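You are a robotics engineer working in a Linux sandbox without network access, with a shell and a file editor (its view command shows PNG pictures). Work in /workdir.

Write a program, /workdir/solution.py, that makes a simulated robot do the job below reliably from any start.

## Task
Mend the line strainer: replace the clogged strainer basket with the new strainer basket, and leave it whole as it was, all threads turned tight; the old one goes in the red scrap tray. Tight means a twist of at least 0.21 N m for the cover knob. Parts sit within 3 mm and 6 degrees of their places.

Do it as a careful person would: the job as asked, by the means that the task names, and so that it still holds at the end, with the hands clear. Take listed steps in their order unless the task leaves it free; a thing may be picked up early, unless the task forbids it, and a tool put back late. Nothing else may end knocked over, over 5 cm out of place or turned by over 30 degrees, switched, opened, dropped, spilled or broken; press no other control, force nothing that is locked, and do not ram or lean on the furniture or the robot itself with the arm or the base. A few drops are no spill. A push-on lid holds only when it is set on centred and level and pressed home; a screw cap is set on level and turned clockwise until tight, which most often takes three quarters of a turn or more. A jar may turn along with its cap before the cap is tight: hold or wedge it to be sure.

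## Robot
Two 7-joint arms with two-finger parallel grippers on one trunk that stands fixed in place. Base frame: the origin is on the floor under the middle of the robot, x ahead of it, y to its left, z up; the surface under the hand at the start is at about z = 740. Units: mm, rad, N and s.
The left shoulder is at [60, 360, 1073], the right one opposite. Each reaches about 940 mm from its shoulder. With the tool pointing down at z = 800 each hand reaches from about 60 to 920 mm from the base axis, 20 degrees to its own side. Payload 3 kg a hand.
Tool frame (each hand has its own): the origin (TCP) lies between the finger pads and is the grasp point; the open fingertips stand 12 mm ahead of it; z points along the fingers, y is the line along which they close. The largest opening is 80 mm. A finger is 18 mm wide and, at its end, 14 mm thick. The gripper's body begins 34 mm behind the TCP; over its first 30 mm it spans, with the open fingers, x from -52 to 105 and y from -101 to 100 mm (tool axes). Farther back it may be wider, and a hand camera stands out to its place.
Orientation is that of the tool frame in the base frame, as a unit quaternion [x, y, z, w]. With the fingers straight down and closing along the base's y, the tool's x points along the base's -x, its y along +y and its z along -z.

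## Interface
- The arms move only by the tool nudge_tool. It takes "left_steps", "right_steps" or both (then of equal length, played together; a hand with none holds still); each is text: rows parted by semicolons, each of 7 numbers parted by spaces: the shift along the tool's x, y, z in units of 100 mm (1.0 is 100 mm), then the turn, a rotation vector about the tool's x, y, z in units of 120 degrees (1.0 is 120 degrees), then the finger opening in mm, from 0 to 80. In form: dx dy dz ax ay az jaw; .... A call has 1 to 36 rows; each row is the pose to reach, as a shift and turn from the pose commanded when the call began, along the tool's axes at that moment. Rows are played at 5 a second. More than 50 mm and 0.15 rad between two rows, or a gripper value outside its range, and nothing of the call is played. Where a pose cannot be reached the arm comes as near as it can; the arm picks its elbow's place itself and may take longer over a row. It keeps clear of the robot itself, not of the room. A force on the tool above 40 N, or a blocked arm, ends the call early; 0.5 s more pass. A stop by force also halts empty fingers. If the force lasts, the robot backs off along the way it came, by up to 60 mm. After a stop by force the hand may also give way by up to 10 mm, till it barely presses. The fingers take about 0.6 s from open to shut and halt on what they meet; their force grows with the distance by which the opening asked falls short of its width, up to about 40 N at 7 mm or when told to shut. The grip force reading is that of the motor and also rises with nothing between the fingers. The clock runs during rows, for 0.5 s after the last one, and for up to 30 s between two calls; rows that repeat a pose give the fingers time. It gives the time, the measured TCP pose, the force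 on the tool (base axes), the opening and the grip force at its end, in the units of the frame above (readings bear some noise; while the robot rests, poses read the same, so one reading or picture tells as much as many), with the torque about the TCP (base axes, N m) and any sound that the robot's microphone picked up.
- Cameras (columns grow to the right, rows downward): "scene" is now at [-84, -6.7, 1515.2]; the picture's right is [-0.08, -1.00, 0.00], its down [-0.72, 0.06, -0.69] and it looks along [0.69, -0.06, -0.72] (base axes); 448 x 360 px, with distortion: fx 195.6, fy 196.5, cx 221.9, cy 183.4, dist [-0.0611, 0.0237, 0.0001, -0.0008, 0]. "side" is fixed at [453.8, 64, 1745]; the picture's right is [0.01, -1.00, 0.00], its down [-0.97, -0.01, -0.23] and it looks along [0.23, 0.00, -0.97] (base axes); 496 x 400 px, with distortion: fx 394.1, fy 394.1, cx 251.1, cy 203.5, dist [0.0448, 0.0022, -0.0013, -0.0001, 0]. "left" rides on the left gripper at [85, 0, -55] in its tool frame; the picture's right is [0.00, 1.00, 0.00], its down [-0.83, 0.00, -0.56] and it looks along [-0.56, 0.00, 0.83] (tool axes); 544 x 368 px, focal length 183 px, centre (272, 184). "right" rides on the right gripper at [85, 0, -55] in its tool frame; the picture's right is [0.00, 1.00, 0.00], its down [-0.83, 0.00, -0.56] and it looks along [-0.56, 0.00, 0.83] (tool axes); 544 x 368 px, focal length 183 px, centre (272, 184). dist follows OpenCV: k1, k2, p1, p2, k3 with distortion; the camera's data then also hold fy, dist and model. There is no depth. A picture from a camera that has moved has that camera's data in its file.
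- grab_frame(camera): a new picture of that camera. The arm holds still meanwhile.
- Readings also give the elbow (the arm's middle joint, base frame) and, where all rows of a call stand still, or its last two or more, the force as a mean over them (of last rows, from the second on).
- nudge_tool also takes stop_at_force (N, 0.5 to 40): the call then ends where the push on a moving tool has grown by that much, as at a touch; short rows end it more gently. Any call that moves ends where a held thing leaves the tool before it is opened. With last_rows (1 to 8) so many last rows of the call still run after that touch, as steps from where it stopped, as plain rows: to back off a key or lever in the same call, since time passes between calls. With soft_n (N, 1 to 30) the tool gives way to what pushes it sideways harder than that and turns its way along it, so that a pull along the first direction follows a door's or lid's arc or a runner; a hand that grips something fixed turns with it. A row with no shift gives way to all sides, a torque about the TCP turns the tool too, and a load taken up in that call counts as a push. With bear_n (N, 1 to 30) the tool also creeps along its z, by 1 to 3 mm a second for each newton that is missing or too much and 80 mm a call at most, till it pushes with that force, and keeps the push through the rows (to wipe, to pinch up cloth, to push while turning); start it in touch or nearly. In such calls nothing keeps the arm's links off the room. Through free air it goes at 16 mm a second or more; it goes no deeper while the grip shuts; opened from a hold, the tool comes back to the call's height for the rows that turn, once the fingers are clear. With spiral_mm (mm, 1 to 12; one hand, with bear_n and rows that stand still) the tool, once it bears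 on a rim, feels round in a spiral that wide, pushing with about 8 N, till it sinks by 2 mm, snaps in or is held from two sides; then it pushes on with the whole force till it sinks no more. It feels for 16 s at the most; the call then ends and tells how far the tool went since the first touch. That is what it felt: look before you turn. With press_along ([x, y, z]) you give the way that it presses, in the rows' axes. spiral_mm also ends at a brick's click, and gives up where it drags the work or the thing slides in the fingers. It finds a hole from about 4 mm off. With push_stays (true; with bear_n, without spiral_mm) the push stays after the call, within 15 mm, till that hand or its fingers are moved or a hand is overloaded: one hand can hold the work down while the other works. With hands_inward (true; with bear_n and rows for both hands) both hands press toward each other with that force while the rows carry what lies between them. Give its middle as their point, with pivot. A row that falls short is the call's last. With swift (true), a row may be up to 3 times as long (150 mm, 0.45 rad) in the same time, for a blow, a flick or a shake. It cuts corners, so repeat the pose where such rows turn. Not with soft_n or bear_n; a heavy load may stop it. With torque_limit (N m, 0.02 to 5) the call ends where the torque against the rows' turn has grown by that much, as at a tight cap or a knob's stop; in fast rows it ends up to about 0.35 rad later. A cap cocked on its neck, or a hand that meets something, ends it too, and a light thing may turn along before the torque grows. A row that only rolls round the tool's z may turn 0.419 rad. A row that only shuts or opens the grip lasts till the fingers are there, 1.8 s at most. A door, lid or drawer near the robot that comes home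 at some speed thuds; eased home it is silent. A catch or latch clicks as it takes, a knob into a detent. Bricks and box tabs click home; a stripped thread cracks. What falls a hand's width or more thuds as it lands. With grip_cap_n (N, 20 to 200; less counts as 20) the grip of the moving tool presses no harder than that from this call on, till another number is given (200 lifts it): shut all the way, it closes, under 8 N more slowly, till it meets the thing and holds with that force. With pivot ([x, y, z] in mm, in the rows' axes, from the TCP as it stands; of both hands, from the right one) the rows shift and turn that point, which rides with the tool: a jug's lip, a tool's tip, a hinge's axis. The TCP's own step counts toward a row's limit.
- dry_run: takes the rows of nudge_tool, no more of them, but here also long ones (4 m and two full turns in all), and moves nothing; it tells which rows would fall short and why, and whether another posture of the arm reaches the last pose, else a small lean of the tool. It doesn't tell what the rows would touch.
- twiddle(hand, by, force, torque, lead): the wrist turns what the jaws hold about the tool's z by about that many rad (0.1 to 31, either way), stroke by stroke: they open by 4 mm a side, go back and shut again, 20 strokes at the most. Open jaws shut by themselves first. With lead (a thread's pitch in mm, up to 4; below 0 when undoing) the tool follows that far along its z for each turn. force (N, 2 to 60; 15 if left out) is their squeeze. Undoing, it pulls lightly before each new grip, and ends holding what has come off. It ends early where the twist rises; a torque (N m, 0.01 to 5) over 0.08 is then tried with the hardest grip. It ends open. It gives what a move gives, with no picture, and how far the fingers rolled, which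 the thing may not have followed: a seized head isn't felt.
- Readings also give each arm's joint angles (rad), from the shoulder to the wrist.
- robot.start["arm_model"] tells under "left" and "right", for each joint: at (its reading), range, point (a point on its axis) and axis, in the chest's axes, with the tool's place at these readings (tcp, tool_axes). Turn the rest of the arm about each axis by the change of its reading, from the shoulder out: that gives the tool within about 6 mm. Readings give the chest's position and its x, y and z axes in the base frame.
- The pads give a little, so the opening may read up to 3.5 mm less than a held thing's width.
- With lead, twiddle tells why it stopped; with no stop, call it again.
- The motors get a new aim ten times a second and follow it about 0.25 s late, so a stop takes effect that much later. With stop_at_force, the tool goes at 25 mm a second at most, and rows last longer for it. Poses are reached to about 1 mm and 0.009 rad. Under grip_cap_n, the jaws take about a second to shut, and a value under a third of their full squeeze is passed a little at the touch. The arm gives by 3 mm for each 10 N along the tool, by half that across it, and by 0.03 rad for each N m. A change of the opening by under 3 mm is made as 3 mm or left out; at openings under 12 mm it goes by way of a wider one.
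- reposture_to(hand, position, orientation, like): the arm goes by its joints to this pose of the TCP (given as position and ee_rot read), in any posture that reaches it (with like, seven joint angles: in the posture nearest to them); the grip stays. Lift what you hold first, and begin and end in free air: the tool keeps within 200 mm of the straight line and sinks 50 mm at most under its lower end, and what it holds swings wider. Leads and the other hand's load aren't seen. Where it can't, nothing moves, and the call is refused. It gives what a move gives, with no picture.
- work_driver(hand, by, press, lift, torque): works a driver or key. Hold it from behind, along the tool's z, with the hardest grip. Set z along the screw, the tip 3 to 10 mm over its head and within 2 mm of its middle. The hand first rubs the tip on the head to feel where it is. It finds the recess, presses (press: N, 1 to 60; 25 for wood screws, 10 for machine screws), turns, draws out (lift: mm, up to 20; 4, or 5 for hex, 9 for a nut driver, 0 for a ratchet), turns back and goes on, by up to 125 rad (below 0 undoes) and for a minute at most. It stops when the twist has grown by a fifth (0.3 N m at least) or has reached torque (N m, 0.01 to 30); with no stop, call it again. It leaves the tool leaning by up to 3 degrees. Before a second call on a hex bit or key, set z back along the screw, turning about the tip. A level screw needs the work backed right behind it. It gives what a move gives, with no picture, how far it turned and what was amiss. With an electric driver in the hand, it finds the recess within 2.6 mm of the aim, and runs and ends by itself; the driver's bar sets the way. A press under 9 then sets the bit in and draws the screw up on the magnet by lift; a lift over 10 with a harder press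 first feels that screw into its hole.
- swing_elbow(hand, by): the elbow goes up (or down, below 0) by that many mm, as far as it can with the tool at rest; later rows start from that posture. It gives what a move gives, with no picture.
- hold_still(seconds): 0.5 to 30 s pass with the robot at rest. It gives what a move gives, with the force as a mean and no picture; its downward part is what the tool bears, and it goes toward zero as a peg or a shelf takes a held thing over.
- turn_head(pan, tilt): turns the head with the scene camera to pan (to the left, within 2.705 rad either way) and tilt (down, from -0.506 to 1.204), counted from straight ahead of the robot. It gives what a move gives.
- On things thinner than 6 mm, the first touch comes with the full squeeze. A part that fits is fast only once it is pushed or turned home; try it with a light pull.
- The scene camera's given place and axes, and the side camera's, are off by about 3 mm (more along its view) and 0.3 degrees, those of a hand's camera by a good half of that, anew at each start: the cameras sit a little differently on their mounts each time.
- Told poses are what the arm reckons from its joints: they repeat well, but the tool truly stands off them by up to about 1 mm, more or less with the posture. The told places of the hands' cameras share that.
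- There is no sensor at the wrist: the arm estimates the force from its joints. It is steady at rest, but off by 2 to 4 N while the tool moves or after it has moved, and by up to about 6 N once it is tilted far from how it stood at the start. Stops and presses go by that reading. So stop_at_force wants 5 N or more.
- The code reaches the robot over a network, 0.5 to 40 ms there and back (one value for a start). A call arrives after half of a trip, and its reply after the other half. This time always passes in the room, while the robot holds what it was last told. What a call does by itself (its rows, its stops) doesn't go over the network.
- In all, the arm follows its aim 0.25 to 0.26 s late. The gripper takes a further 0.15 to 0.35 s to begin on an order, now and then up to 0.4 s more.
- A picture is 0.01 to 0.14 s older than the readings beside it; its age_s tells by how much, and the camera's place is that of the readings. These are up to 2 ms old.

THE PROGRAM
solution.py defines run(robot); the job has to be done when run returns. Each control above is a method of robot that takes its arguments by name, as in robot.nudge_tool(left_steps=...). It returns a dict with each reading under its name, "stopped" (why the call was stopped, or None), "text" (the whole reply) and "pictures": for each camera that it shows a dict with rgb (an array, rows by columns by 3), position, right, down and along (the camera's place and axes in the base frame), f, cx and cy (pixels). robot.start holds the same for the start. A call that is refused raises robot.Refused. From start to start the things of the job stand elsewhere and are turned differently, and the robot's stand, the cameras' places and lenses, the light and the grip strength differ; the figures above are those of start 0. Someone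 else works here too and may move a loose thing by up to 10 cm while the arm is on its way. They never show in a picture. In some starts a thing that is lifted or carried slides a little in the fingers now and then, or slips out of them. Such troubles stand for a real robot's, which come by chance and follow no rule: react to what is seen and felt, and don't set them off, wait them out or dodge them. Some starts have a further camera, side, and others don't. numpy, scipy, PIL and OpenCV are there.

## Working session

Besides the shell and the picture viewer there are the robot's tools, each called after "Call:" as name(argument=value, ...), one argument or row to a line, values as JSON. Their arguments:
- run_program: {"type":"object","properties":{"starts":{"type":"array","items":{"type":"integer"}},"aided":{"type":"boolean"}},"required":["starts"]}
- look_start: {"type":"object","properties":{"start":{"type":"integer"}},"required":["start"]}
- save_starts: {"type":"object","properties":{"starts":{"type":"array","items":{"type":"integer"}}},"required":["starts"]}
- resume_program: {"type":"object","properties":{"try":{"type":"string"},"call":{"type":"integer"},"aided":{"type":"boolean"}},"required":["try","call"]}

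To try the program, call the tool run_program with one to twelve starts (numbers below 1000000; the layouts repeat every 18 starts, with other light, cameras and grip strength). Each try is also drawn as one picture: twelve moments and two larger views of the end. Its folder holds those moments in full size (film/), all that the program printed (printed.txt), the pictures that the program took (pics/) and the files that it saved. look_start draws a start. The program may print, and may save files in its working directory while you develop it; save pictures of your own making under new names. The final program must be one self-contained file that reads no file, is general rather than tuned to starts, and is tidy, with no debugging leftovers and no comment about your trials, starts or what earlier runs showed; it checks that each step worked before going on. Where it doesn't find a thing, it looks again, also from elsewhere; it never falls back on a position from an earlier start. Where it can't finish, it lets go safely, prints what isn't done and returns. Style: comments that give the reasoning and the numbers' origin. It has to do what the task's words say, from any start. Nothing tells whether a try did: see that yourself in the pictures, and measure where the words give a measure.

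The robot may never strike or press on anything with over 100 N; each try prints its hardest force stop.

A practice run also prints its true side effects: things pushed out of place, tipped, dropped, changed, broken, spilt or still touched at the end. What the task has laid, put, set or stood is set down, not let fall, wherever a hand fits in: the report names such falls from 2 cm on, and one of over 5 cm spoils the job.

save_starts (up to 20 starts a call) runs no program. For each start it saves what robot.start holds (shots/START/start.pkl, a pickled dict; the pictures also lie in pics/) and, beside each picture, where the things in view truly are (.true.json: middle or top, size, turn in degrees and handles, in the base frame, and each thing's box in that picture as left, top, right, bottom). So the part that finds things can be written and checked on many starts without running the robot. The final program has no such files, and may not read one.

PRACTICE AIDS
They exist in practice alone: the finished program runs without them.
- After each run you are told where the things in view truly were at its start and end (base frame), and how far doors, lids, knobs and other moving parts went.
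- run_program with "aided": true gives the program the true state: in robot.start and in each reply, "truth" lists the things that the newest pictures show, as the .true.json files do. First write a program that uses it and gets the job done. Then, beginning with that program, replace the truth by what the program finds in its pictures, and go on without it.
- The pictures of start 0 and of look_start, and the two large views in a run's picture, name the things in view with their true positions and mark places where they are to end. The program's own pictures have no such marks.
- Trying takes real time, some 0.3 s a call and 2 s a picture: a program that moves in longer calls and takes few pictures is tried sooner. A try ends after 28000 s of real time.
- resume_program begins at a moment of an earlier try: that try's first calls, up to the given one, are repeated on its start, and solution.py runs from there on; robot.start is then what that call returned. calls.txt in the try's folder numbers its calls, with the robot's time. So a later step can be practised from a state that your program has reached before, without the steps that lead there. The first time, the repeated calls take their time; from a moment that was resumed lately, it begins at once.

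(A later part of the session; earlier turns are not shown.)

View /workdir/v/a.png

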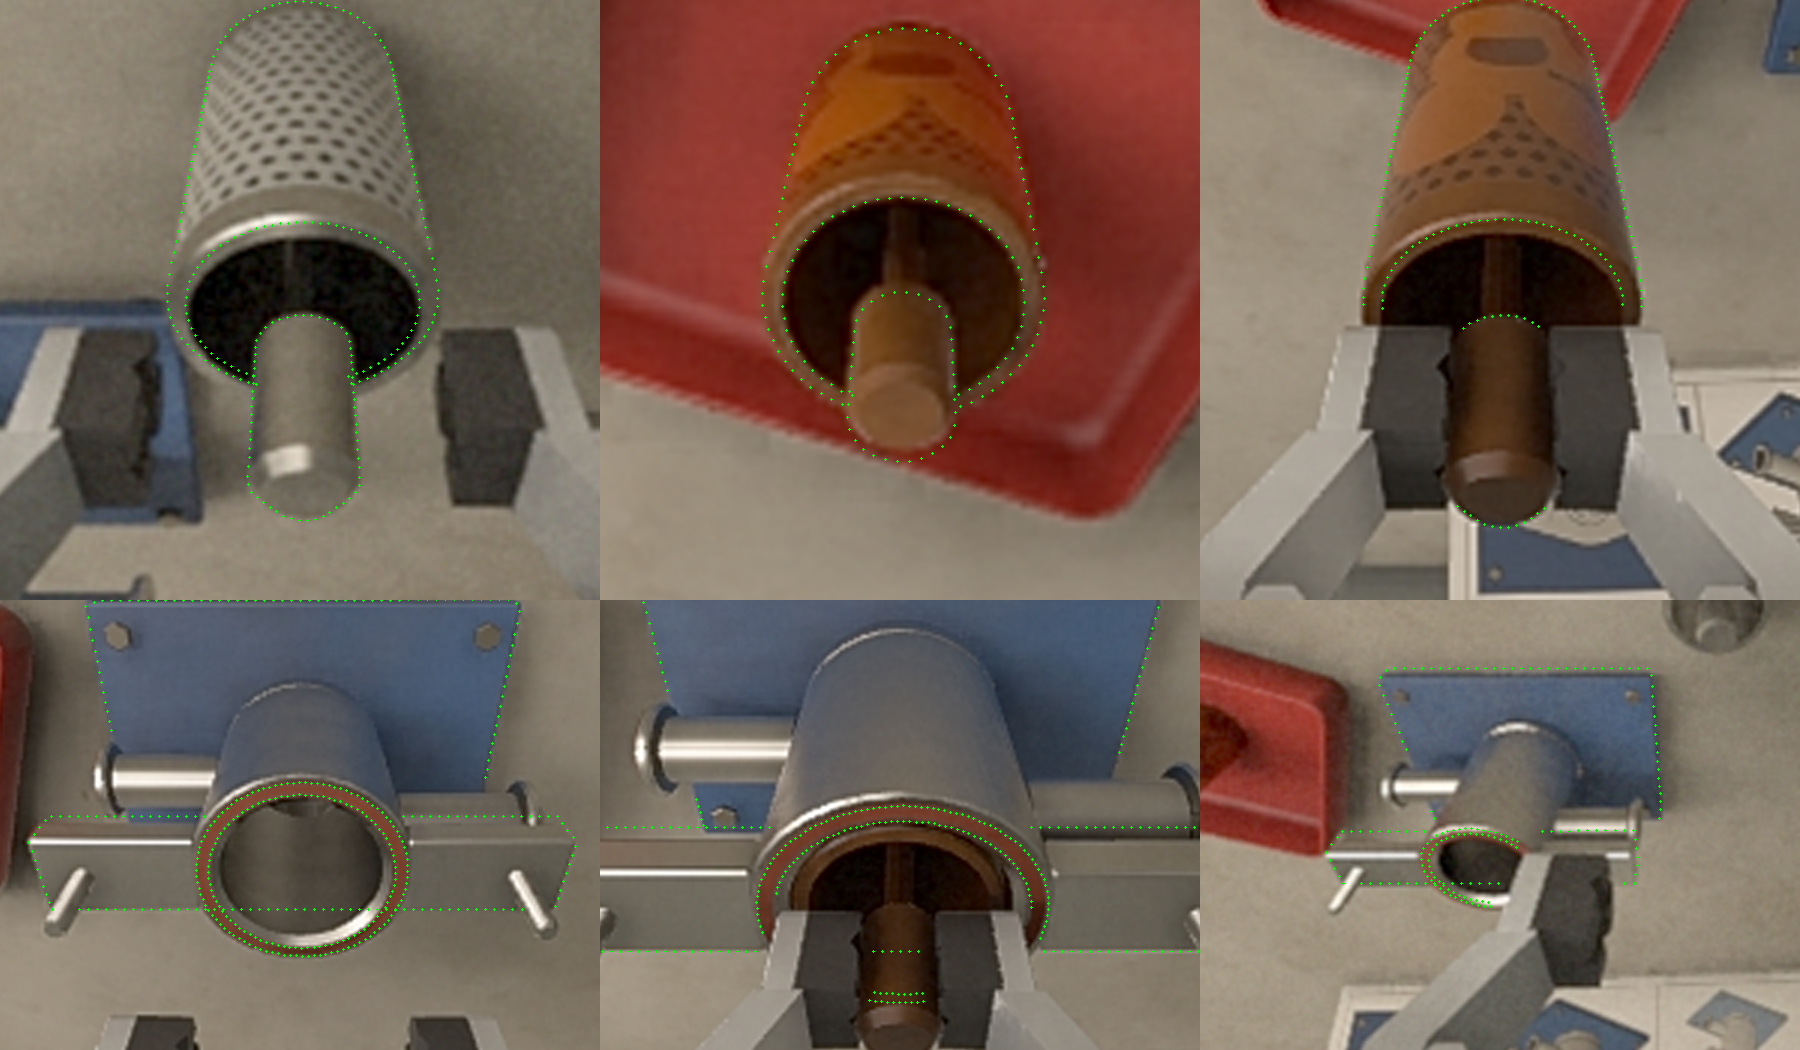

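```bash
cd /workdir; ls; ls dev runs; cat dev/p0_head.py dev/p1_shape.py
```

```text
dev
mont.py
pics
pk.py
runs
shots
solution.py
start0
up.py
v
dev:
e1.py
geo.py
p0_head.py
p1_shape.py
p2_view.py
t1.py
t2.py
t_dims.py
xlib.py

runs:
002_start0
003_start0
004_start0
005_start0
006_start0
007_start0
008_start0
009_start0
010_start0
import math

import cv2
import numpy as np
from scipy.spatial import ConvexHull
from scipy.spatial.transform import Rotation

UP = np.array([0.0, 0.0, 1.0])


def turn(vector):
    """Rotation matrix of a rotation vector."""
    return cv2.Rodrigues(np.array(vector, float))[0]


def wrap(angle, period=2 * math.pi):
    return (angle + period / 2) % period - period / 2


def unit(vector):
    return vector / (np.linalg.norm(vector, axis=-1, keepdims=True) + 1e-9)


class Pose:
    """A place (mm) and the axes that go with it, as the columns of R."""

    def __init__(self, p, R=None):
        self.p = np.array(p, float)
        self.R = np.eye(3) if R is None else np.array(R, float)

    def __call__(self, points):
        return np.asarray(points, float) @ self.R.T + self.p

    def local(self, points):
        return (np.asarray(points, float) - self.p) @ self.R

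    def __matmul__(self, other):
        return Pose(self(other.p), self.R @ other.R)

    def inverse(self):
        return Pose(-self.p @ self.R, self.R.T)

    def moved(self, shift):
        return Pose(self.p + shift, self.R)

    @property
    def yaw(self):
        return math.atan2(self.R[1, 0], self.R[0, 0])

    @property
    def tilt(self):
        return math.acos(np.clip(self.R[2, 2], -1, 1))


def standing(p, yaw=0.0):
    return Pose(p, turn(UP * yaw))


# ---------------------------------------------------------------------------
# Shapes: what the parts look like
# ---------------------------------------------------------------------------

# How an edge shows: weights on the change of (R, G, B) from inside to outside.
# Bare steel mirrors its surroundings, so its edges may go either way (EITHER).
DARK, LIGHT, BLUE, RED, RUST, EITHER = range(6)
EDGE_WEIGHTS = np.array([[1, 1, 1], [-1, -1, -1], [2, 0, -2], [-2, 2, 0],
                         [-1.5, 0, 1.5], [1, 1, 1]], np.float32) / 3


def ring(radius, z, x=0.0, y=0.0, n=32):
    a = np.arange(n) * 2 * math.pi / n
    return np.column_stack([x + radius * np.cos(a), y + radius * np.sin(a), np.full(n, z)])


def lathe(*profile, **where):
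    """Corners of a round body given by (radius, z) pairs."""
    return np.vstack([ring(r, z, **where) for r, z in profile])


def box(xs, ys, zs):
    return np.array([(x, y, z) for x in xs for y in ys for z in zs], float)


class Shape:
    """Convex solids, whose outlines show as edges and which hide what lies behind
    them, and closed marks (rims, holes) on them. Each comes as (points, edge
    kind, pixels between samples); a solid of kind None only hides."""

    def __init__(self, solids, marks=()):
        self.solids, self.marks = list(solids), list(marks)
        self.points = np.vstack([s[0] for s in self.solids])
        self.faces = [np.unique(ConvexHull(s[0]).equations.round(4), axis=0) for s in self.solids]

    def hides(self, eye, points, margin=-0.6):
        """Which points (shape's frame) lie behind the solids, grown by margin."""
        hidden = np.zeros(len(points), bool)
        for faces in self.faces:
            room = margin - faces[:, 3] - faces[:, :3] @ eye
            rate = (points - eye) @ faces[:, :3].T
            at = room / np.where(abs(rate) < 1e-9, 1e-9, rate)
            enter = np.where(rate < 0, at, 0).max(1)
            leave = np.where(rate >= 0, at, 1).min(1)
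            hidden |= enter < np.minimum(leave, 1)
        return hidden

    def edges(self, pose, view):
        """Samples of the visible edges: points (shape's frame), outward
        directions in the picture and edge kinds."""
        points, normals, kinds = [np.zeros((0, 3))], [np.zeros((0, 2))], [np.zeros(0, int)]
        for corners, kind, spacing in self.solids + self.marks:
            if kind is None:
                continue
            uv, depth = view.project(pose(corners))
            if depth.min() < 15:
                continue
            loop = cv2.convexHull(uv.astype(np.float32), returnPoints=False)[:, 0]
            loop = np.r_[loop, loop[0]]
            step = np.diff(uv[loop], axis=0)
            run = np.r_[0, np.cumsum(np.linalg.norm(step, axis=1))]
            count = int(np.clip(run[-1] / spacing, 8, 400))
            at = np.interp((np.arange(count) + 0.5) * run[-1] / count, run, np.arange(len(run)))
            i, part = at.astype(int), (at % 1)[:, None]
            points.append(corners[loop[i]] * (1 - part) + corners[loop[i + 1]] * part)
            normals.append(unit(step[i] @ [[0, -1], [1, 0]]))
            kinds.append(np.full(count, kind))
        points, normals, kinds = np.vstack(points), np.vstack(normals), np.concatenate(kinds)
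        seen = view.shows(pose(points)) & ~self.hides(pose.local(view.eye.p), points)
        return points[seen], normals[seen], kinds[seen]
```

```bash
cd /workdir; cat dev/p2_view.py; cat dev/t_dims.py
```

```text
# ---------------------------------------------------------------------------
# Pictures, and fitting shapes to them
# ---------------------------------------------------------------------------

# The hand camera in the tool frame, from the robot's data (axes: right, down, along).
MOUNT = Pose([85, 0, -54.5], [[0, -0.8269, -0.5623], [1, 0, 0], [0, -0.5623, 0.8269]])
CONTRAST = 0.06   # least step of an edge, as a share of the brightness; grain gives about 0.02


def finger_outlines(jaw):
    """The two fingers as convex corner sets in the tool frame: pad, then shank."""
    outlines = []
    for side in (1, -1):
        pad = box((-9, 9), (jaw / 2, jaw / 2 + 14.5), (-6, 11))
        shank = np.vstack([box((-9, 9), (jaw / 2 + 7, jaw / 2 + 16), (-5,)),
                           box((-11, 11), (jaw / 2 + 11, jaw / 2 + 32), (-24,)),
                           box((-11, 11), (jaw / 2 + 9, jaw / 2 + 34), (-36,))])
        outlines += [pad * [1, side, 1], shank * [1, side, 1]]
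    return outlines


class View:
    """A hand camera's picture. `mount` is where that camera really sits in the
    tool frame; `screens` are (shape, pose) pairs of things that hide others."""

    def __init__(self, picture, tcp, jaw, mount, screens=()):
        # The place is the arm's own reading, by which it is also steered; the axes
        # come with the picture, which gives them to more digits.
        u, _, vt = np.linalg.svd(np.column_stack([picture[k] for k in ("right", "down", "along")]))
        self.tool = Pose(tcp, u @ vt @ MOUNT.R.T)
        self.rgb = np.asarray(picture["rgb"], np.float32)
        self.f = picture["f"]
        self.centre = np.array([picture["cx"], picture["cy"]]) - 0.5   # array indices count from pixel middles
        self.jaw, self.screens = jaw, list(screens)
        self.smooth = cv2.GaussianBlur(self.rgb, (0, 0), 0.6)
        self.level = cv2.GaussianBlur(self.rgb.mean(2), (0, 0), 3) + 12
        self._slopes = None
        self.set_mount(mount)

    def set_mount(self, mount):
        self.eye = self.tool @ mount
        # Pixels where the fingers or the gripper's body stand before the scene.
        self.own = np.zeros(self.rgb.shape[:2], np.uint8)
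        for corners in finger_outlines(self.jaw):
            self.paint(self.own, self.tool(corners))
        self.own[int(self.project(self.tool([[20, 0, -36]]))[0][0, 1]):] = 1
        self.own = cv2.dilate(self.own, np.ones((5, 5), np.uint8))
        self.own[:4] = self.own[:, :4] = self.own[:, -4:] = 1

    def project(self, points):
        q = self.eye.local(points)
        return self.f * q[..., :2] / np.maximum(q[..., 2:], 1) + self.centre, q[..., 2]

    def paint(self, mask, corners):
        uv, depth = self.project(corners)
        if depth.min() > 5:
            cv2.fillConvexPoly(mask, cv2.convexHull(uv.round().astype(np.int32)), 1)

    def on_level(self, uv, z):
        """Where the rays through these pixels meet the height z."""
        uv = np.atleast_2d(uv)
        rays = np.column_stack([(uv - self.centre) / self.f, np.ones(len(uv))]) @ self.eye.R.T
        return self.eye.p + rays * ((z - self.eye.p[2]) / np.minimum(rays[:, 2], -1e-3))[:, None]

    def pixels(self, uv):
        """Nearest (rows, columns), kept inside the picture."""
        h, w = self.own.shape
        return (np.clip(uv[..., 1] + 0.5, 0, h - 1).astype(int),
                np.clip(uv[..., 0] + 0.5, 0, w - 1).astype(int))

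    def shows(self, points):
        seen = self.own[self.pixels(self.project(points)[0])] == 0
        for shape, pose in self.screens:
            seen &= ~shape.hides(pose.local(self.eye.p), pose.local(points), margin=0.5)
        return seen

    def find_edges(self, uv, normals, kinds, reach):
        """Look along each normal, `reach` pixels either way, for the best edge of
        its kind. Gives its distance (to a fraction of a pixel) and contrast."""
        s = np.arange(-reach - 1.75, reach + 1.76, 0.25)
        line = uv[:, None] + normals[:, None] * s[:, None]
        aside = (normals @ [[0, 0.8], [-0.8, 0]])[:, None]
        colour = sum(cv2.remap(self.smooth, (line + k * aside).astype(np.float32), None, cv2.INTER_LINEAR,
                               borderMode=cv2.BORDER_REPLICATE) for k in (-1, 0, 1)) / 3
        value = np.einsum("nsc,nc->ns", colour, EDGE_WEIGHTS[kinds])
        step, s = value[:, 8:] - value[:, :-8], s[4:-4]
        step = np.where((kinds == EITHER)[:, None], abs(step), step) / self.level[self.pixels(uv)][:, None]
        # Among edges that are all clear the nearer one wins, not the stronger one.
        peak = (step[:, 3:-3] >= step[:, 2:-4]) & (step[:, 3:-3] >= step[:, 4:-2])
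        merit = np.sqrt(np.maximum(step[:, 3:-3], 0)) * peak * np.exp(-0.5 * (s[3:-3] / (0.8 * reach)) ** 2)
        i, rows = merit.argmax(1) + 3, np.arange(len(uv))
        top = np.maximum(step[rows[:, None], i[:, None] + np.arange(-3, 4)] - 0.6 * step[rows, i][:, None], 1e-9)
        return s[i] + 0.25 * top @ np.arange(-3, 4) / top.sum(1), step[rows, i] * (merit.max(1) > 0)

    def edge_support(self, uv, normals, kinds):
        """How well edges of these kinds and directions lie near these pixels, 0 to 1."""
        if self._slopes is None:
            soft = cv2.GaussianBlur(self.rgb, (0, 0), 1.1) @ EDGE_WEIGHTS.T / self.level[..., None]
            self._slopes = [cv2.Sobel(soft, -1, *d) / 8 for d in ((1, 0), (0, 1))]
        at = self.pixels(uv) + (kinds,)
        gx, gy = self._slopes[0][at], self._slopes[1][at]
        across = gx * normals[:, 0] + gy * normals[:, 1]
        along = gx * normals[:, 1] - gy * normals[:, 0]
        strength = np.where(kinds == EITHER, abs(across), across) - 1.5 * abs(along)
        return np.clip(strength / (0.5 * CONTRAST), 0, 1)


def pad_edges(jaw):
    """Points on the borders of the dark finger pads, directions along those
    borders, and a point inside the pad, in the tool frame. The sizes are measured
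    from hand-camera pictures; y counts outward from the pad's face."""
    borders = [((8.5, 2.5, 10.1), (8.5, 7.7, 10.1)), ((8.5, 9.24, 8.6), (8.5, 9.4, -3.6)),
               ((5.5, 8.11, -5.07), (-6.5, 8.11, -5.07)), ((-8.5, 2, -5.07), (-8.5, 6.6, -5.07))]
    points, along, inside = [], [], []
    for side in (1, -1):
        for ends in borders:
            a, b = (np.add(ends, [0, jaw / 2, 0])) * [1, side, 1]
            points.append(np.linspace(a, b, 8))
            along.append(np.tile(b - a, (8, 1)))
            inside.append(np.tile([0, side * (jaw / 2 + 4), 0], (8, 1)))
    return np.vstack(points), np.vstack(along), np.vstack(inside)


def edge_rows(view, points, normals, motions):
    """Pixels that each point moves along its normal, for each of the motions."""
    uv = view.project(points)[0]
    return np.column_stack([((view.project(points + 1e-3 * m)[0] - uv) * normals).sum(1) / 1e-3 for m in motions])


def robust_step(rows, offsets, weights, scale, prior, pull):
    """Least squares that ignores stray edges (Cauchy weights), with a prior."""
    step = np.zeros(rows.shape[1])
    for widen in (4, 2, 1, 1):
        w = weights / (1 + ((offsets - rows @ step) / (scale * widen)) ** 2) ** 2
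        step = np.linalg.solve(rows.T @ (rows * w[:, None]) + np.diag(prior), rows.T @ (w * offsets) + prior * pull)
    return step


def calibrate(views):
    """Where the camera really sits on its hand, from the finger pads in its pictures.
    The pads lie at the grasp point, so the error vanishes just where it matters.
    Gives the mount and the share of the pads' edges that agree with it."""
    spread = np.array([1, 1, 1.8, 0.003, 0.003, 0.003])   # how far the mounts are said to be off (mm, rad)
    total, mount, agree = np.zeros(6), MOUNT, 0.0
    for reach in (8, 6, 4, 2.5, 2, 2):
        rows, offsets, weights = [], [], []
        for view in views:
            view.eye = view.tool @ mount
            points, along, inside = pad_edges(view.jaw)
            uv, ahead, within = (view.project(view.tool(p))[0] for p in (points, points + 1e-3 * along, inside))
            normals = unit((ahead - uv) @ [[0, -1], [1, 0]])
            normals *= np.sign(((uv - within) * normals).sum(1))[:, None]
            offset, contrast = view.find_edges(uv, normals, np.full(len(uv), DARK), reach)
            points, axes = view.tool(points), view.eye.R.T
            motions = [-a for a in axes] + [-np.cross(a, points - view.eye.p) for a in axes]
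            rows.append(edge_rows(view, points, normals, motions))
            offsets.append(offset)
            weights.append(contrast > 4 * CONTRAST)
        rows, offsets, weights = np.vstack(rows), np.concatenate(offsets), np.concatenate(weights)
        total += robust_step(rows, offsets, weights / 0.3 ** 2, reach / 4, 1 / spread ** 2, -total)
        mount = MOUNT @ Pose(total[:3], turn(total[3:]))
        agree = np.mean(weights & (abs(offsets) < 0.6))
    return mount, agree


def fit(shape, pose, views, freedom, reaches=(5, 3, 2, 1.5, 1.5), axes=np.eye(3), pivot=None):
    """Move a shape until its edges lie on those in the views. `freedom` says how far
    it may be from `pose`: three shifts (mm) along and three turns (rad) about `axes`,
    0 where it is known. Gives the pose and the share of its edges that were found."""
    free = np.flatnonzero(freedom)
    prior, total, share = 1 / np.array(freedom, float)[free] ** 2, np.zeros(6), 0.0
    for reach in reaches:
        centre = pose.p if pivot is None else pivot
        rows, offsets, weights = [], [], []
        for view in views:
            points, normals, kinds = shape.edges(pose, view)
            if len(points):
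                points = pose(points)
                offset, contrast = view.find_edges(view.project(points)[0], normals, kinds, reach)
                motions = [axes[:, k] if k < 3 else np.cross(axes[:, k - 3], points - centre) for k in free]
                rows.append(edge_rows(view, points, normals, motions))
                offsets.append(offset)
                weights.append(np.clip(contrast / CONTRAST - 0.5, 0, 2) / 2)
        if sum(map(len, offsets)) < 15:
            return pose, 0.0
        rows, offsets, weights = np.vstack(rows), np.concatenate(offsets), np.concatenate(weights)
        step = np.zeros(6)
        step[free] = robust_step(rows, offsets, weights, reach / 2.5, prior, -total[free])
        total += step
        share = np.mean((weights > 0.25) & (abs(offsets - rows @ step[free]) < 0.9))
        spin = turn(axes @ step[3:])
        pose = Pose(centre + spin @ (pose.p - centre) + axes @ step[:3], spin @ pose.R)
    return pose, share
import pickle,sys
from PIL import Image
for f in ('p0_head','p1_shape','p2_view'): exec(open(f'/workdir/dev/{f}.py').read())
np.set_printoptions(precision=2,suppress=True,linewidth=180)
def load(f,mounts=None):
    d=pickle.load(open(f'runs/{f}.pkl','rb')); h=list(d['pictures'])[0]
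    return View(d['pictures'][h],d['last'][h+'_position'],d['last'][h+'_grip_width'],mounts[h] if mounts else MOUNT)
M={}
for h,fs in (('left',['004_start0/a4','004_start0/a3']),('right',['005_start0/r7','005_start0/r8'])):
    M[h],ag=calibrate([load(f) for f in fs]); print(h,MOUNT.local(M[h].p),ag)
def draw(v,items,k=4,half=(75,55),at=None):
    g=(255*(v.rgb/255.)**0.7).astype(np.uint8); im=cv2.resize(g,None,fx=k,fy=k,interpolation=cv2.INTER_CUBIC)
    for sh,po in items:
        P,n,kd=sh.edges(po,v); uv=v.project(po(P))[0]
        for q in uv: cv2.circle(im,tuple(((q+0.5)*k-0.5).round().astype(int)),1,(0,255,0),-1)
    c=v.project(np.array(at if at is not None else items[0][1](items[0][0].points.mean(0))))[0]
    im=np.pad(im,((600,600),(600,600),(0,0))); x,y=(c*k).astype(int)+600
    return im[y-half[1]*k:y+half[1]*k,x-half[0]*k:x+half[0]*k]
def dims(build,g,items,freedom,names=None):
    """items: [(pose,[views])]; alternate pose fits and shape steps"""
    g=np.array(g,float); poses=[p for p,_ in items]
    for reach in (3,3,2,2,1.5,1.5,1.5):
        sh=build(*g); J=[];O=[];W=[]; free=np.flatnonzero(freedom); nf=len(free)
        alt=[build(*(g+0.02*np.eye(len(g))[i])) for i in range(len(g))]
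        allp=lambda s:np.vstack([a[0] for a in s.solids+s.marks]); V=allp(sh)
        for k,(po,(_,vs)) in enumerate(zip(poses,items)):
            for v in vs:
                P,n,kd=sh.edges(po,v); off,c=v.find_edges(v.project(po(P))[0],n,kd,reach)
                D=np.linalg.norm(P[:,None]-V[None],axis=2); i=D.argmin(1)
                # second corner: the one most in line beyond P
                d1=unit(P-V[i]); cs=(unit(V[None]-P[:,None])*d1[:,None]).sum(2)-1e-5*D; j=cs.argmax(1)
                u=(D[np.arange(len(P)),i]/(D[np.arange(len(P)),i]+D[np.arange(len(P)),j]+1e-9))[:,None]
                mot=[(((allp(a)-V)[i]*(1-u)+(allp(a)-V)[j]*u)/0.02)@po.R.T for a in alt]
                mp=[np.eye(3)[q] if q<3 else np.cross(np.eye(3)[q-3],po(P)-po.p) for q in free]
                r=edge_rows(v,po(P),n,mot+mp); row=np.zeros((len(P),len(g)+nf*len(items))); row[:,:len(g)]=r[:,:len(g)]; row[:,len(g)+nf*k:len(g)+nf*(k+1)]=r[:,len(g):]
                J.append(row);O.append(off);W.append(np.clip(c/CONTRAST-.5,0,2)/2)
        J,O,W=np.vstack(J),np.concatenate(O),np.concatenate(W)
        st=robust_step(J,O,W,reach/2.5,np.r_[np.ones(len(g))*.5,np.tile(1/np.array(freedom,float)[free]**2,len(items))],0)
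        g+=st[:len(g)]
        for k in range(len(items)):
            s=np.zeros(6); s[free]=st[len(g)+nf*k:len(g)+nf*(k+1)]; poses[k]=Pose(poses[k].p+s[:3],turn(s[3:])@poses[k].R)
    print(dict(zip(build.__code__.co_varnames,g.round(2).tolist())),'inl %.2f'%np.mean((W>.25)&(abs(O)<.9)),[ (p.p,round(p.yaw*57.3,2)) for p in poses])
    return build(*g),poses
def knob(r=16,z0=6,z1=17,rt=15):
    return Shape([(lathe((r-1,z0-1),(r,z0),(r,z1),(rt,18)),DARK,2)])
def hull2(a,b,z): return np.vstack([ring(a,z),ring(b,z,x=58,n=20),ring(b,z,x=-58,n=20)])
def cover(a=29,b=13,t=7,rb=16,rl=17.2,zl0=27,zl1=30,rt=14,hole=3.5):
    return Shape([(np.vstack([hull2(a,b,0),hull2(a,b,t)]),EITHER,2),(lathe((rb,t),(rb,zl0)),EITHER,2),(lathe((rl,zl0),(rl,zl1),(rt,34)),EITHER,2)],
       [(ring(rt,34),EITHER,2),(ring(hole,t,x=58,n=16),DARK,1),(ring(hole,t,x=-58,n=16),DARK,1)])
def basket(r=20,rr=21,z0=64,z1=70,ri=18,rs=7,zs=72,zc=97,rt=5.5):
    return Shape([(lathe((r,0),(r,z0)),EITHER,2),(lathe((rr,z0),(rr,z1)),EITHER,2),(lathe((rs,zs),(rs,zc),(rt,99)),EITHER,2)],[(ring(ri,z1),DARK,2)])
def housing(px=75,py=55,pz=6,rb=29,r1=28,r0=24.5,ax=71,ay=13,az0=80,az1=92,rs=3,zs=118):
    return Shape([(box((-px,px),(-py,py),(0,pz)),BLUE,3),(lathe((rb,6),(rb,95.5)),None,2),(box((-ax,ax),(-ay,ay),(az0,az1)),EITHER,3),
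      (box((-78,0),(-11,11),(20,44)),None,3),(box((0,78),(-11,11),(55,78)),None,3),
      (lathe((rs,az1),(rs,zs),x=58,n=12),EITHER,2),(lathe((rs,az1),(rs,zs),x=-58,n=12),EITHER,2)],[(ring(r1,96),RED,2)])
if __name__=='__main__':
    L=lambda *fs:[load(f,M) for f in fs]; ims=[]
    vs=L('004_start0/a3','004_start0/a2','004_start0/a4','005_start0/n3'); sh,po=dims(knob,[16,6,17,15],[(standing([640,279.5,740]),vs)],[5,5,0,0,0,0]); ims+=[draw(v,[(sh,po[0])]) for v in vs[:2]]
    vs=L('005_start0/n1','005_start0/n3','005_start0/n2','005_start0/n0'); sh,po=dims(basket,[20,21,64,70,18,7,72,97,5.5],[(standing([595,159,740]),vs)],[5,5,0,0,0,0]); ims+=[draw(v,[(sh,po[0])]) for v in vs[1:2]]
    vs=L('004_start0/c8','004_start0/c7','005_start0/n1','005_start0/n0'); sh,po=dims(cover,[29,13,7,16,17.2,27,30,14,3.5],[(standing([739.3,299.4,740],1.571),vs)],[5,5,0,0,0,.1]); ims+=[draw(v,[(sh,po[0])]) for v in vs[:2]]
    vs=L('005_start0/r8','005_start0/n7','004_start0/b2','005_start0/r7','005_start0/n0','005_start0/r2','005_start0/n6'); sh,po=dims(housing,[75,55,6,29,28,24.5,71,13,80,92,3,118],[(standing([719.5,50,740],1.571),vs)],[5,5,0,0,0,.1]); ims+=[draw(v,[(sh,po[0])],k=3,half=(100,74))[:440] for v in vs[:1]]
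    Image.fromarray(np.vstack([np.hstack(ims[:3]),np.hstack(ims[3:6])])).save('v/a.png')
```

```bash
cd /workdir; cat dev/xlib.py; cat dev/e1.py; cat dev/t2.py; cat mont.py pk.py up.py; cat shots/0/pics/000_left.true.json 2>/dev/null | head -c 3000; ls shots/0 shots/0/pics
```

```text
import numpy as np, pickle, math, json
from scipy.spatial.transform import Rotation as Rot
np.set_printoptions(precision=2, suppress=True, linewidth=200)
def down(yaw=0.0, lean=0.0):
    R0=np.diag([-1.,1,-1])
    return Rot.from_euler('z',yaw).as_matrix()@Rot.from_euler('y',-lean).as_matrix()@R0
class X:
    def __init__(s,robot):
        s.r=robot; s.last=robot.start; s.jaw={'left':80,'right':80}; s.n=0; s.truth=robot.start.get('truth')
    def call(s,name,**k):
        o=getattr(s.r,name)(**k)
        if 'left_position' in o: s.last=o
        if o.get('truth'): s.truth=o['truth']
        return o
    def pose(s,h):
        return np.array(s.last[h+'_position'],float),Rot.from_quat(s.last[h+'_ee_rot']).as_matrix()
    def rows(s,h,p,R,jaw,step=40,hold=0):
        p0,R0=s.pose(h)
        d=R0.T@(np.array(p,float)-p0); w=Rot.from_matrix(R0.T@R).as_rotvec()
        n=max(1,int(math.ceil(max(np.linalg.norm(d)/step,np.linalg.norm(w)/0.14))))
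        rows=[list(d*i/n/100)+list(w*i/n/(2*np.pi/3))+[jaw] for i in range(1,n+1)]
        rows+= [rows[-1]]*hold
        return '; '.join(' '.join('%.5f'%v for v in r) for r in rows)
    def go(s,h,p=None,R=None,jaw=None,step=40,hold=0,**k):
        p0,R0=s.pose(h)
        if p is None: p=p0
        if R is None: R=R0
        if jaw is not None: s.jaw[h]=jaw
        o=s.call('nudge_tool',**{h+'_steps':s.rows(h,p,R,s.jaw[h],step,hold)},**k)
        s.rep(h,'go %s'%np.array(p),o)
        return o
    def rep(s,h,tag,o):
        p,R=s.pose(h)
        print(tag,'| t',o['t'],'p',p,'yaw %.3f'%math.atan2(-R[0,1],R[1,1]),'z',R[:2,2]*57.3,'F',o[h+'_force'],'T',o[h+'_torque'],'w',o[h+'_grip_width'],o[h+'_finger_force'],'q7',o[h+'_joint angles'][6],'stop',o['stopped'], list(o.get('pictures',{})))
    def pic(s,h,name):
        o=s.call('grab_frame',camera=h)
        d={k:v for k,v in o.items() if k!='pictures'}; d['pictures']={c:dict(v) for c,v in o['pictures'].items()}
        d['last']={k:v for k,v in s.last.items() if k not in('pictures','text','truth')}
        pickle.dump(d,open(name+'.pkl','wb'))
        return o
    def show(s,*names):
        for t in s.truth:
            if 'centre' in t and any(n in t['name'] for n in names): print('   T',t['name'],t['centre'],t['size'],t['yaw'],t['tilt'],t['foot_top_z'])
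    def extra(s,o):
        print('   ',[l for l in o['text'].split('\n') if not l.startswith(('left_','right_','chest','head','t:'))])
    def things(s,name):
        t=s.truth
        if isinstance(t,dict): t=t.get('things',t)
        return [o for o in t if o['name']==name and 'centre' in o]

    def roll(s,h,a,jaw,step=0.4,hold=0,**k):
        n=max(1,int(math.ceil(abs(a)/step)))
        rows=['0 0 0 0 0 %.5f %g'%(a*i/n/(2*np.pi/3),jaw) for i in range(1,n+1)]
        rows+=[rows[-1]]*hold
        s.jaw[h]=jaw
        o=s.call('nudge_tool',**{h+'_steps':'; '.join(rows)},**k)
        return o
def run(robot):
    x=X(robot); h='left'
    x.rep=lambda *a:0
    def ky():
        x.pic(h,'a'); return [t['yaw'] for t in x.truth if t['name']=='strainer housing' or (t['name']=='cover knob' and t['centre'][2]>800)]
    def series(tag,a,n,m):
        for j in range(m):
            T=[];W=[]
            for i in range(n):
                o=x.roll(h,a,0); T.append(o[h+'_torque'][2]); W.append(o[h+'_grip_width'])
            print(tag,np.array(T),'mean %.2f'%np.mean(T),set(W),ky(),o[h+'_force'])
    x.roll(h,-3,42); x.go(h,[719.3,110.3,856.5]);x.go(h,[719.3,110.3,856.5]); x.roll(h,0,0)
    series('cw',0.04,6,6)
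    series('ccw',-0.04,6,6)
    x.roll(h,0,42); p,R=x.pose(h); x.go(h,p+[0,0,50])
    for lim in (0.1,0.15,0.2,0.25):
      for step in (0.4,0.15):
        res=[]
        for i in range(5):
            q=x.last[h+'_joint angles'][6]; x.roll(h,q-1.5,42)
            o=x.roll(h,4,42,step=step,torque_limit=lim); res.append(round(1.5-o[h+'_joint angles'][6],2))
        print(lim,step,res)
exec(open('dev/t_dims.py').read().split("if __name__")[0])
L=lambda *fs:[load(f,M) for f in fs]; ims=[]
def basket(r=21,z1=70,ri=18,rs=7,zs=73,zc=97,rt=5.5,rb=20):
    return Shape([(lathe((rb,0),(r,z1-8),(r,z1-1),(r-1,z1)),EITHER,2),(lathe((rs,zs),(rs,zc),(rt,99)),EITHER,2)],[(ring(ri,z1),DARK,2)])
def housing(px=75,py=55,pz=6,r1=28,r0=24.5,ax=70,ay=12,az0=82,az1=94):
    return Shape([(box((-px,px),(-py,py),(0,pz)),BLUE,3),(lathe((29,6),(29,95.5)),None,2),(box((-ax,ax),(-ay,ay),(az0,az1)),EITHER,3),
      (box((0,78),(-11,11),(20,44)),None,3),(box((-78,0),(-11,11),(55,78)),None,3),
      (lathe((3,az1),(3,118),x=58,n=12),None,2),(lathe((3,az1),(3,118),x=-58,n=12),None,2)],[(ring(r1,96),RED,2),(ring(r0,96),BLUE,2)])
vs=L('005_start0/n1','005_start0/n3','005_start0/n2','005_start0/n0'); v2=L('005_start0/r7'); v3=L('005_start0/r5','005_start0/r4')
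sh,po=dims(basket,[21,70,18,7,73,97,5.5,20],[(standing([595,159,740]),vs),(standing([704,-139,744]),v2),(standing([703.8,-137.5,874.5]),v3[:1])],[1,1,0,0,0,0]); ims+=[draw(vs[1],[(sh,po[0])],k=4,half=(75,75)),draw(v2[0],[(sh,po[1])],k=6,half=(50,50)),draw(v3[0],[(sh,po[2])],k=4,half=(75,75))]
vs=L('005_start0/r8','005_start0/n7','004_start0/b2','005_start0/r7','005_start0/n0','005_start0/r2','005_start0/n6','004_start0/b1'); sh,po=dims(housing,[75,55,6,28,24.5,70,12,82,94],[(standing([719.5,50,740],-1.571),vs)],[5,5,0,0,0,.1]); ims+=[draw(v,[(sh,po[0])],k=3,half=(100,75)) for v in (vs[0],vs[5],vs[4])]
Image.fromarray(np.vstack([np.hstack(ims[:3]),np.hstack(ims[3:6])])).save('v/a.png')
vs=L('004_start0/a3','004_start0/a2','004_start0/a4','005_start0/n3'); sh,po=dims(knob,[16,6,17,15],[(standing([640,279.5,740]),vs)],[5,5,0,0,0,0])
vs=L('004_start0/c8','004_start0/c7','005_start0/n1','005_start0/n0'); sh,po=dims(cover,[29,13,7,16,17.2,27,30,14,3.5],[(standing([739.3,299.4,740],1.571),vs)],[5,5,0,0,0,.1])
import sys
from PIL import Image, ImageDraw
# mont.py out cols scale crop files...
out,cols,k,crop=sys.argv[1],int(sys.argv[2]),float(sys.argv[3]),sys.argv[4]
ims=[]
for f in sys.argv[5:]:
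    im=Image.open(f).convert('RGB')
    if crop!='-': im=im.crop(tuple(map(int,crop.split(','))))
    im=im.resize((int(im.width*k),int(im.height*k)),Image.LANCZOS)
    ImageDraw.Draw(im).text((2,2),f[-28:],fill=(255,255,0)); ims.append(im)
W,H=max(i.width for i in ims),max(i.height for i in ims)
M=Image.new('RGB',(W*cols,H*((len(ims)+cols-1)//cols)))
for i,im in enumerate(ims): M.paste(im,((i%cols)*W,(i//cols)*H))
M.save(out)
import sys,pickle
from PIL import Image, ImageDraw
out,cols,k,crop=sys.argv[1],int(sys.argv[2]),float(sys.argv[3]),sys.argv[4]
ims=[]
for f in sys.argv[5:]:
    d=pickle.load(open(f,'rb')); im=Image.fromarray(list(d['pictures'].values())[0]['rgb'])
    if crop!='-': im=im.crop(tuple(map(int,crop.split(','))))
    im=im.resize((int(im.width*k),int(im.height*k)),Image.LANCZOS)
    ImageDraw.Draw(im).text((2,2),f[-28:],fill=(255,255,0)); ims.append(im)
W,H=max(i.width for i in ims),max(i.height for i in ims)
M=Image.new('RGB',(W*cols,H*((len(ims)+cols-1)//cols)))
for i,im in enumerate(ims): M.paste(im,((i%cols)*W,(i//cols)*H))
M.save(out)
import sys
from PIL import Image
def up(src,dst,box=None,k=3):
    im=Image.open(src).convert('RGB')
    if box: im=im.crop(box)
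    im=im.resize((im.width*k,im.height*k),Image.LANCZOS); im.save(dst)
if __name__=='__main__':
    a=sys.argv
    up(a[1],a[2],tuple(map(int,a[4].split(','))) if len(a)>4 else None,int(a[3]))
{"time_s": 0.0, "things": [{"name": "new strainer basket", "centre": [595.0, 159.0, 789.0], "size": [42.0, 42.0, 99.0], "yaw": 168.0, "tilt": 0, "foot_top_z": [740.0, 839.0], "box": [201, 92, 237, 129]}, {"name": "strainer cover", "centre": [720.0, 50.0, 853.0], "size": [142.0, 58.0, 34.0], "yaw": -90.0, "tilt": 0, "foot_top_z": [836.0, 870.0], "box": [121, 178, 202, 211]}, {"name": "cover knob", "centre": [720.0, 108.0, 852.0], "size": [32.0, 32.0, 18.0], "yaw": -90.0, "tilt": 0, "foot_top_z": [843.0, 861.0], "box": [180, 189, 202, 208]}, {"name": "cover knob", "centre": [720.0, -8.0, 852.0], "size": [32.0, 32.0, 18.0], "yaw": -90.0, "tilt": 0, "foot_top_z": [843.0, 861.0], "box": [109, 189, 135, 208]}, {"name": "red scrap tray", "top": [704.0, -138.0, 744.0], "size": [134.0, 114.0], "yaw": -111.0}, {"name": "red scrap tray", "centre": [704.0, -138.0, 755.0], "size": [150.0, 130.0, 30.0], "yaw": -111.0, "tilt": 0, "foot_top_z": [740.0, 770.0], "box": [30, 121, 132, 196]}, {"name": "strainer housing", "centre": [720.0, 50.0, 799.0], "size": [150.0, 110.0, 118.0], "yaw": -90.0, "tilt": 0, "foot_top_z": [740.0, 858.0], "box": [120, 143, 221, 201]}]}shots/0:
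pics
start.pkl

shots/0/pics:
000_left.json
000_left.png
000_left.true.json
000_right.json
000_right.png
000_right.true.json
000_scene.json
000_scene.png
000_scene.true.json
000_side.json
000_side.png
000_side.true.json
```

```bash
cd /workdir; python dev/t2.py; python mont.py v/b.png 3 1 - shots/{0,3,7,9,12,17}/pics/000_left.png shots/{0,3,7,9,12,17}/pics/000_right.png
```

```text
left [ 0.25 -0.47 -1.81] 1.0
right [0.06 0.78 0.02] 1.0
{'r': 21.46, 'z1': 68.02, 'ri': 18.41, 'rs': 7.09, 'zs': 75.31, 'zc': 96.09, 'rt': 3.66, 'rb': 21.48} inl 0.71 [(array([596.54, 159.56, 740.  ]), 0.0), (array([ 706.63, -139.14,  744.  ]), 0.0), (array([ 705.34, -137.27,  874.5 ]), 0.0)]
{'px': 73.34, 'py': 53.39, 'pz': 12.32, 'r1': 28.12, 'r0': 24.87, 'ax': 70.2, 'ay': 11.14, 'az0': 81.83, 'az1': 95.1} inl 0.76 [(array([719.74,  50.07, 740.  ]), -89.89)]
{'r': 16.22, 'z0': 6.62, 'z1': 16.65, 'rt': 14.44} inl 0.93 [(array([640.84, 279.94, 740.  ]), 0.0)]
{'a': 29.62, 'b': 13.23, 't': 6.42, 'rb': 16.52, 'rl': 16.74, 'zl0': 27.31, 'zl1': 31.03, 'rt': 12.02, 'hole': 3.4} inl 0.59 [(array([739.42, 299.77, 740.  ]), 89.81)]
```

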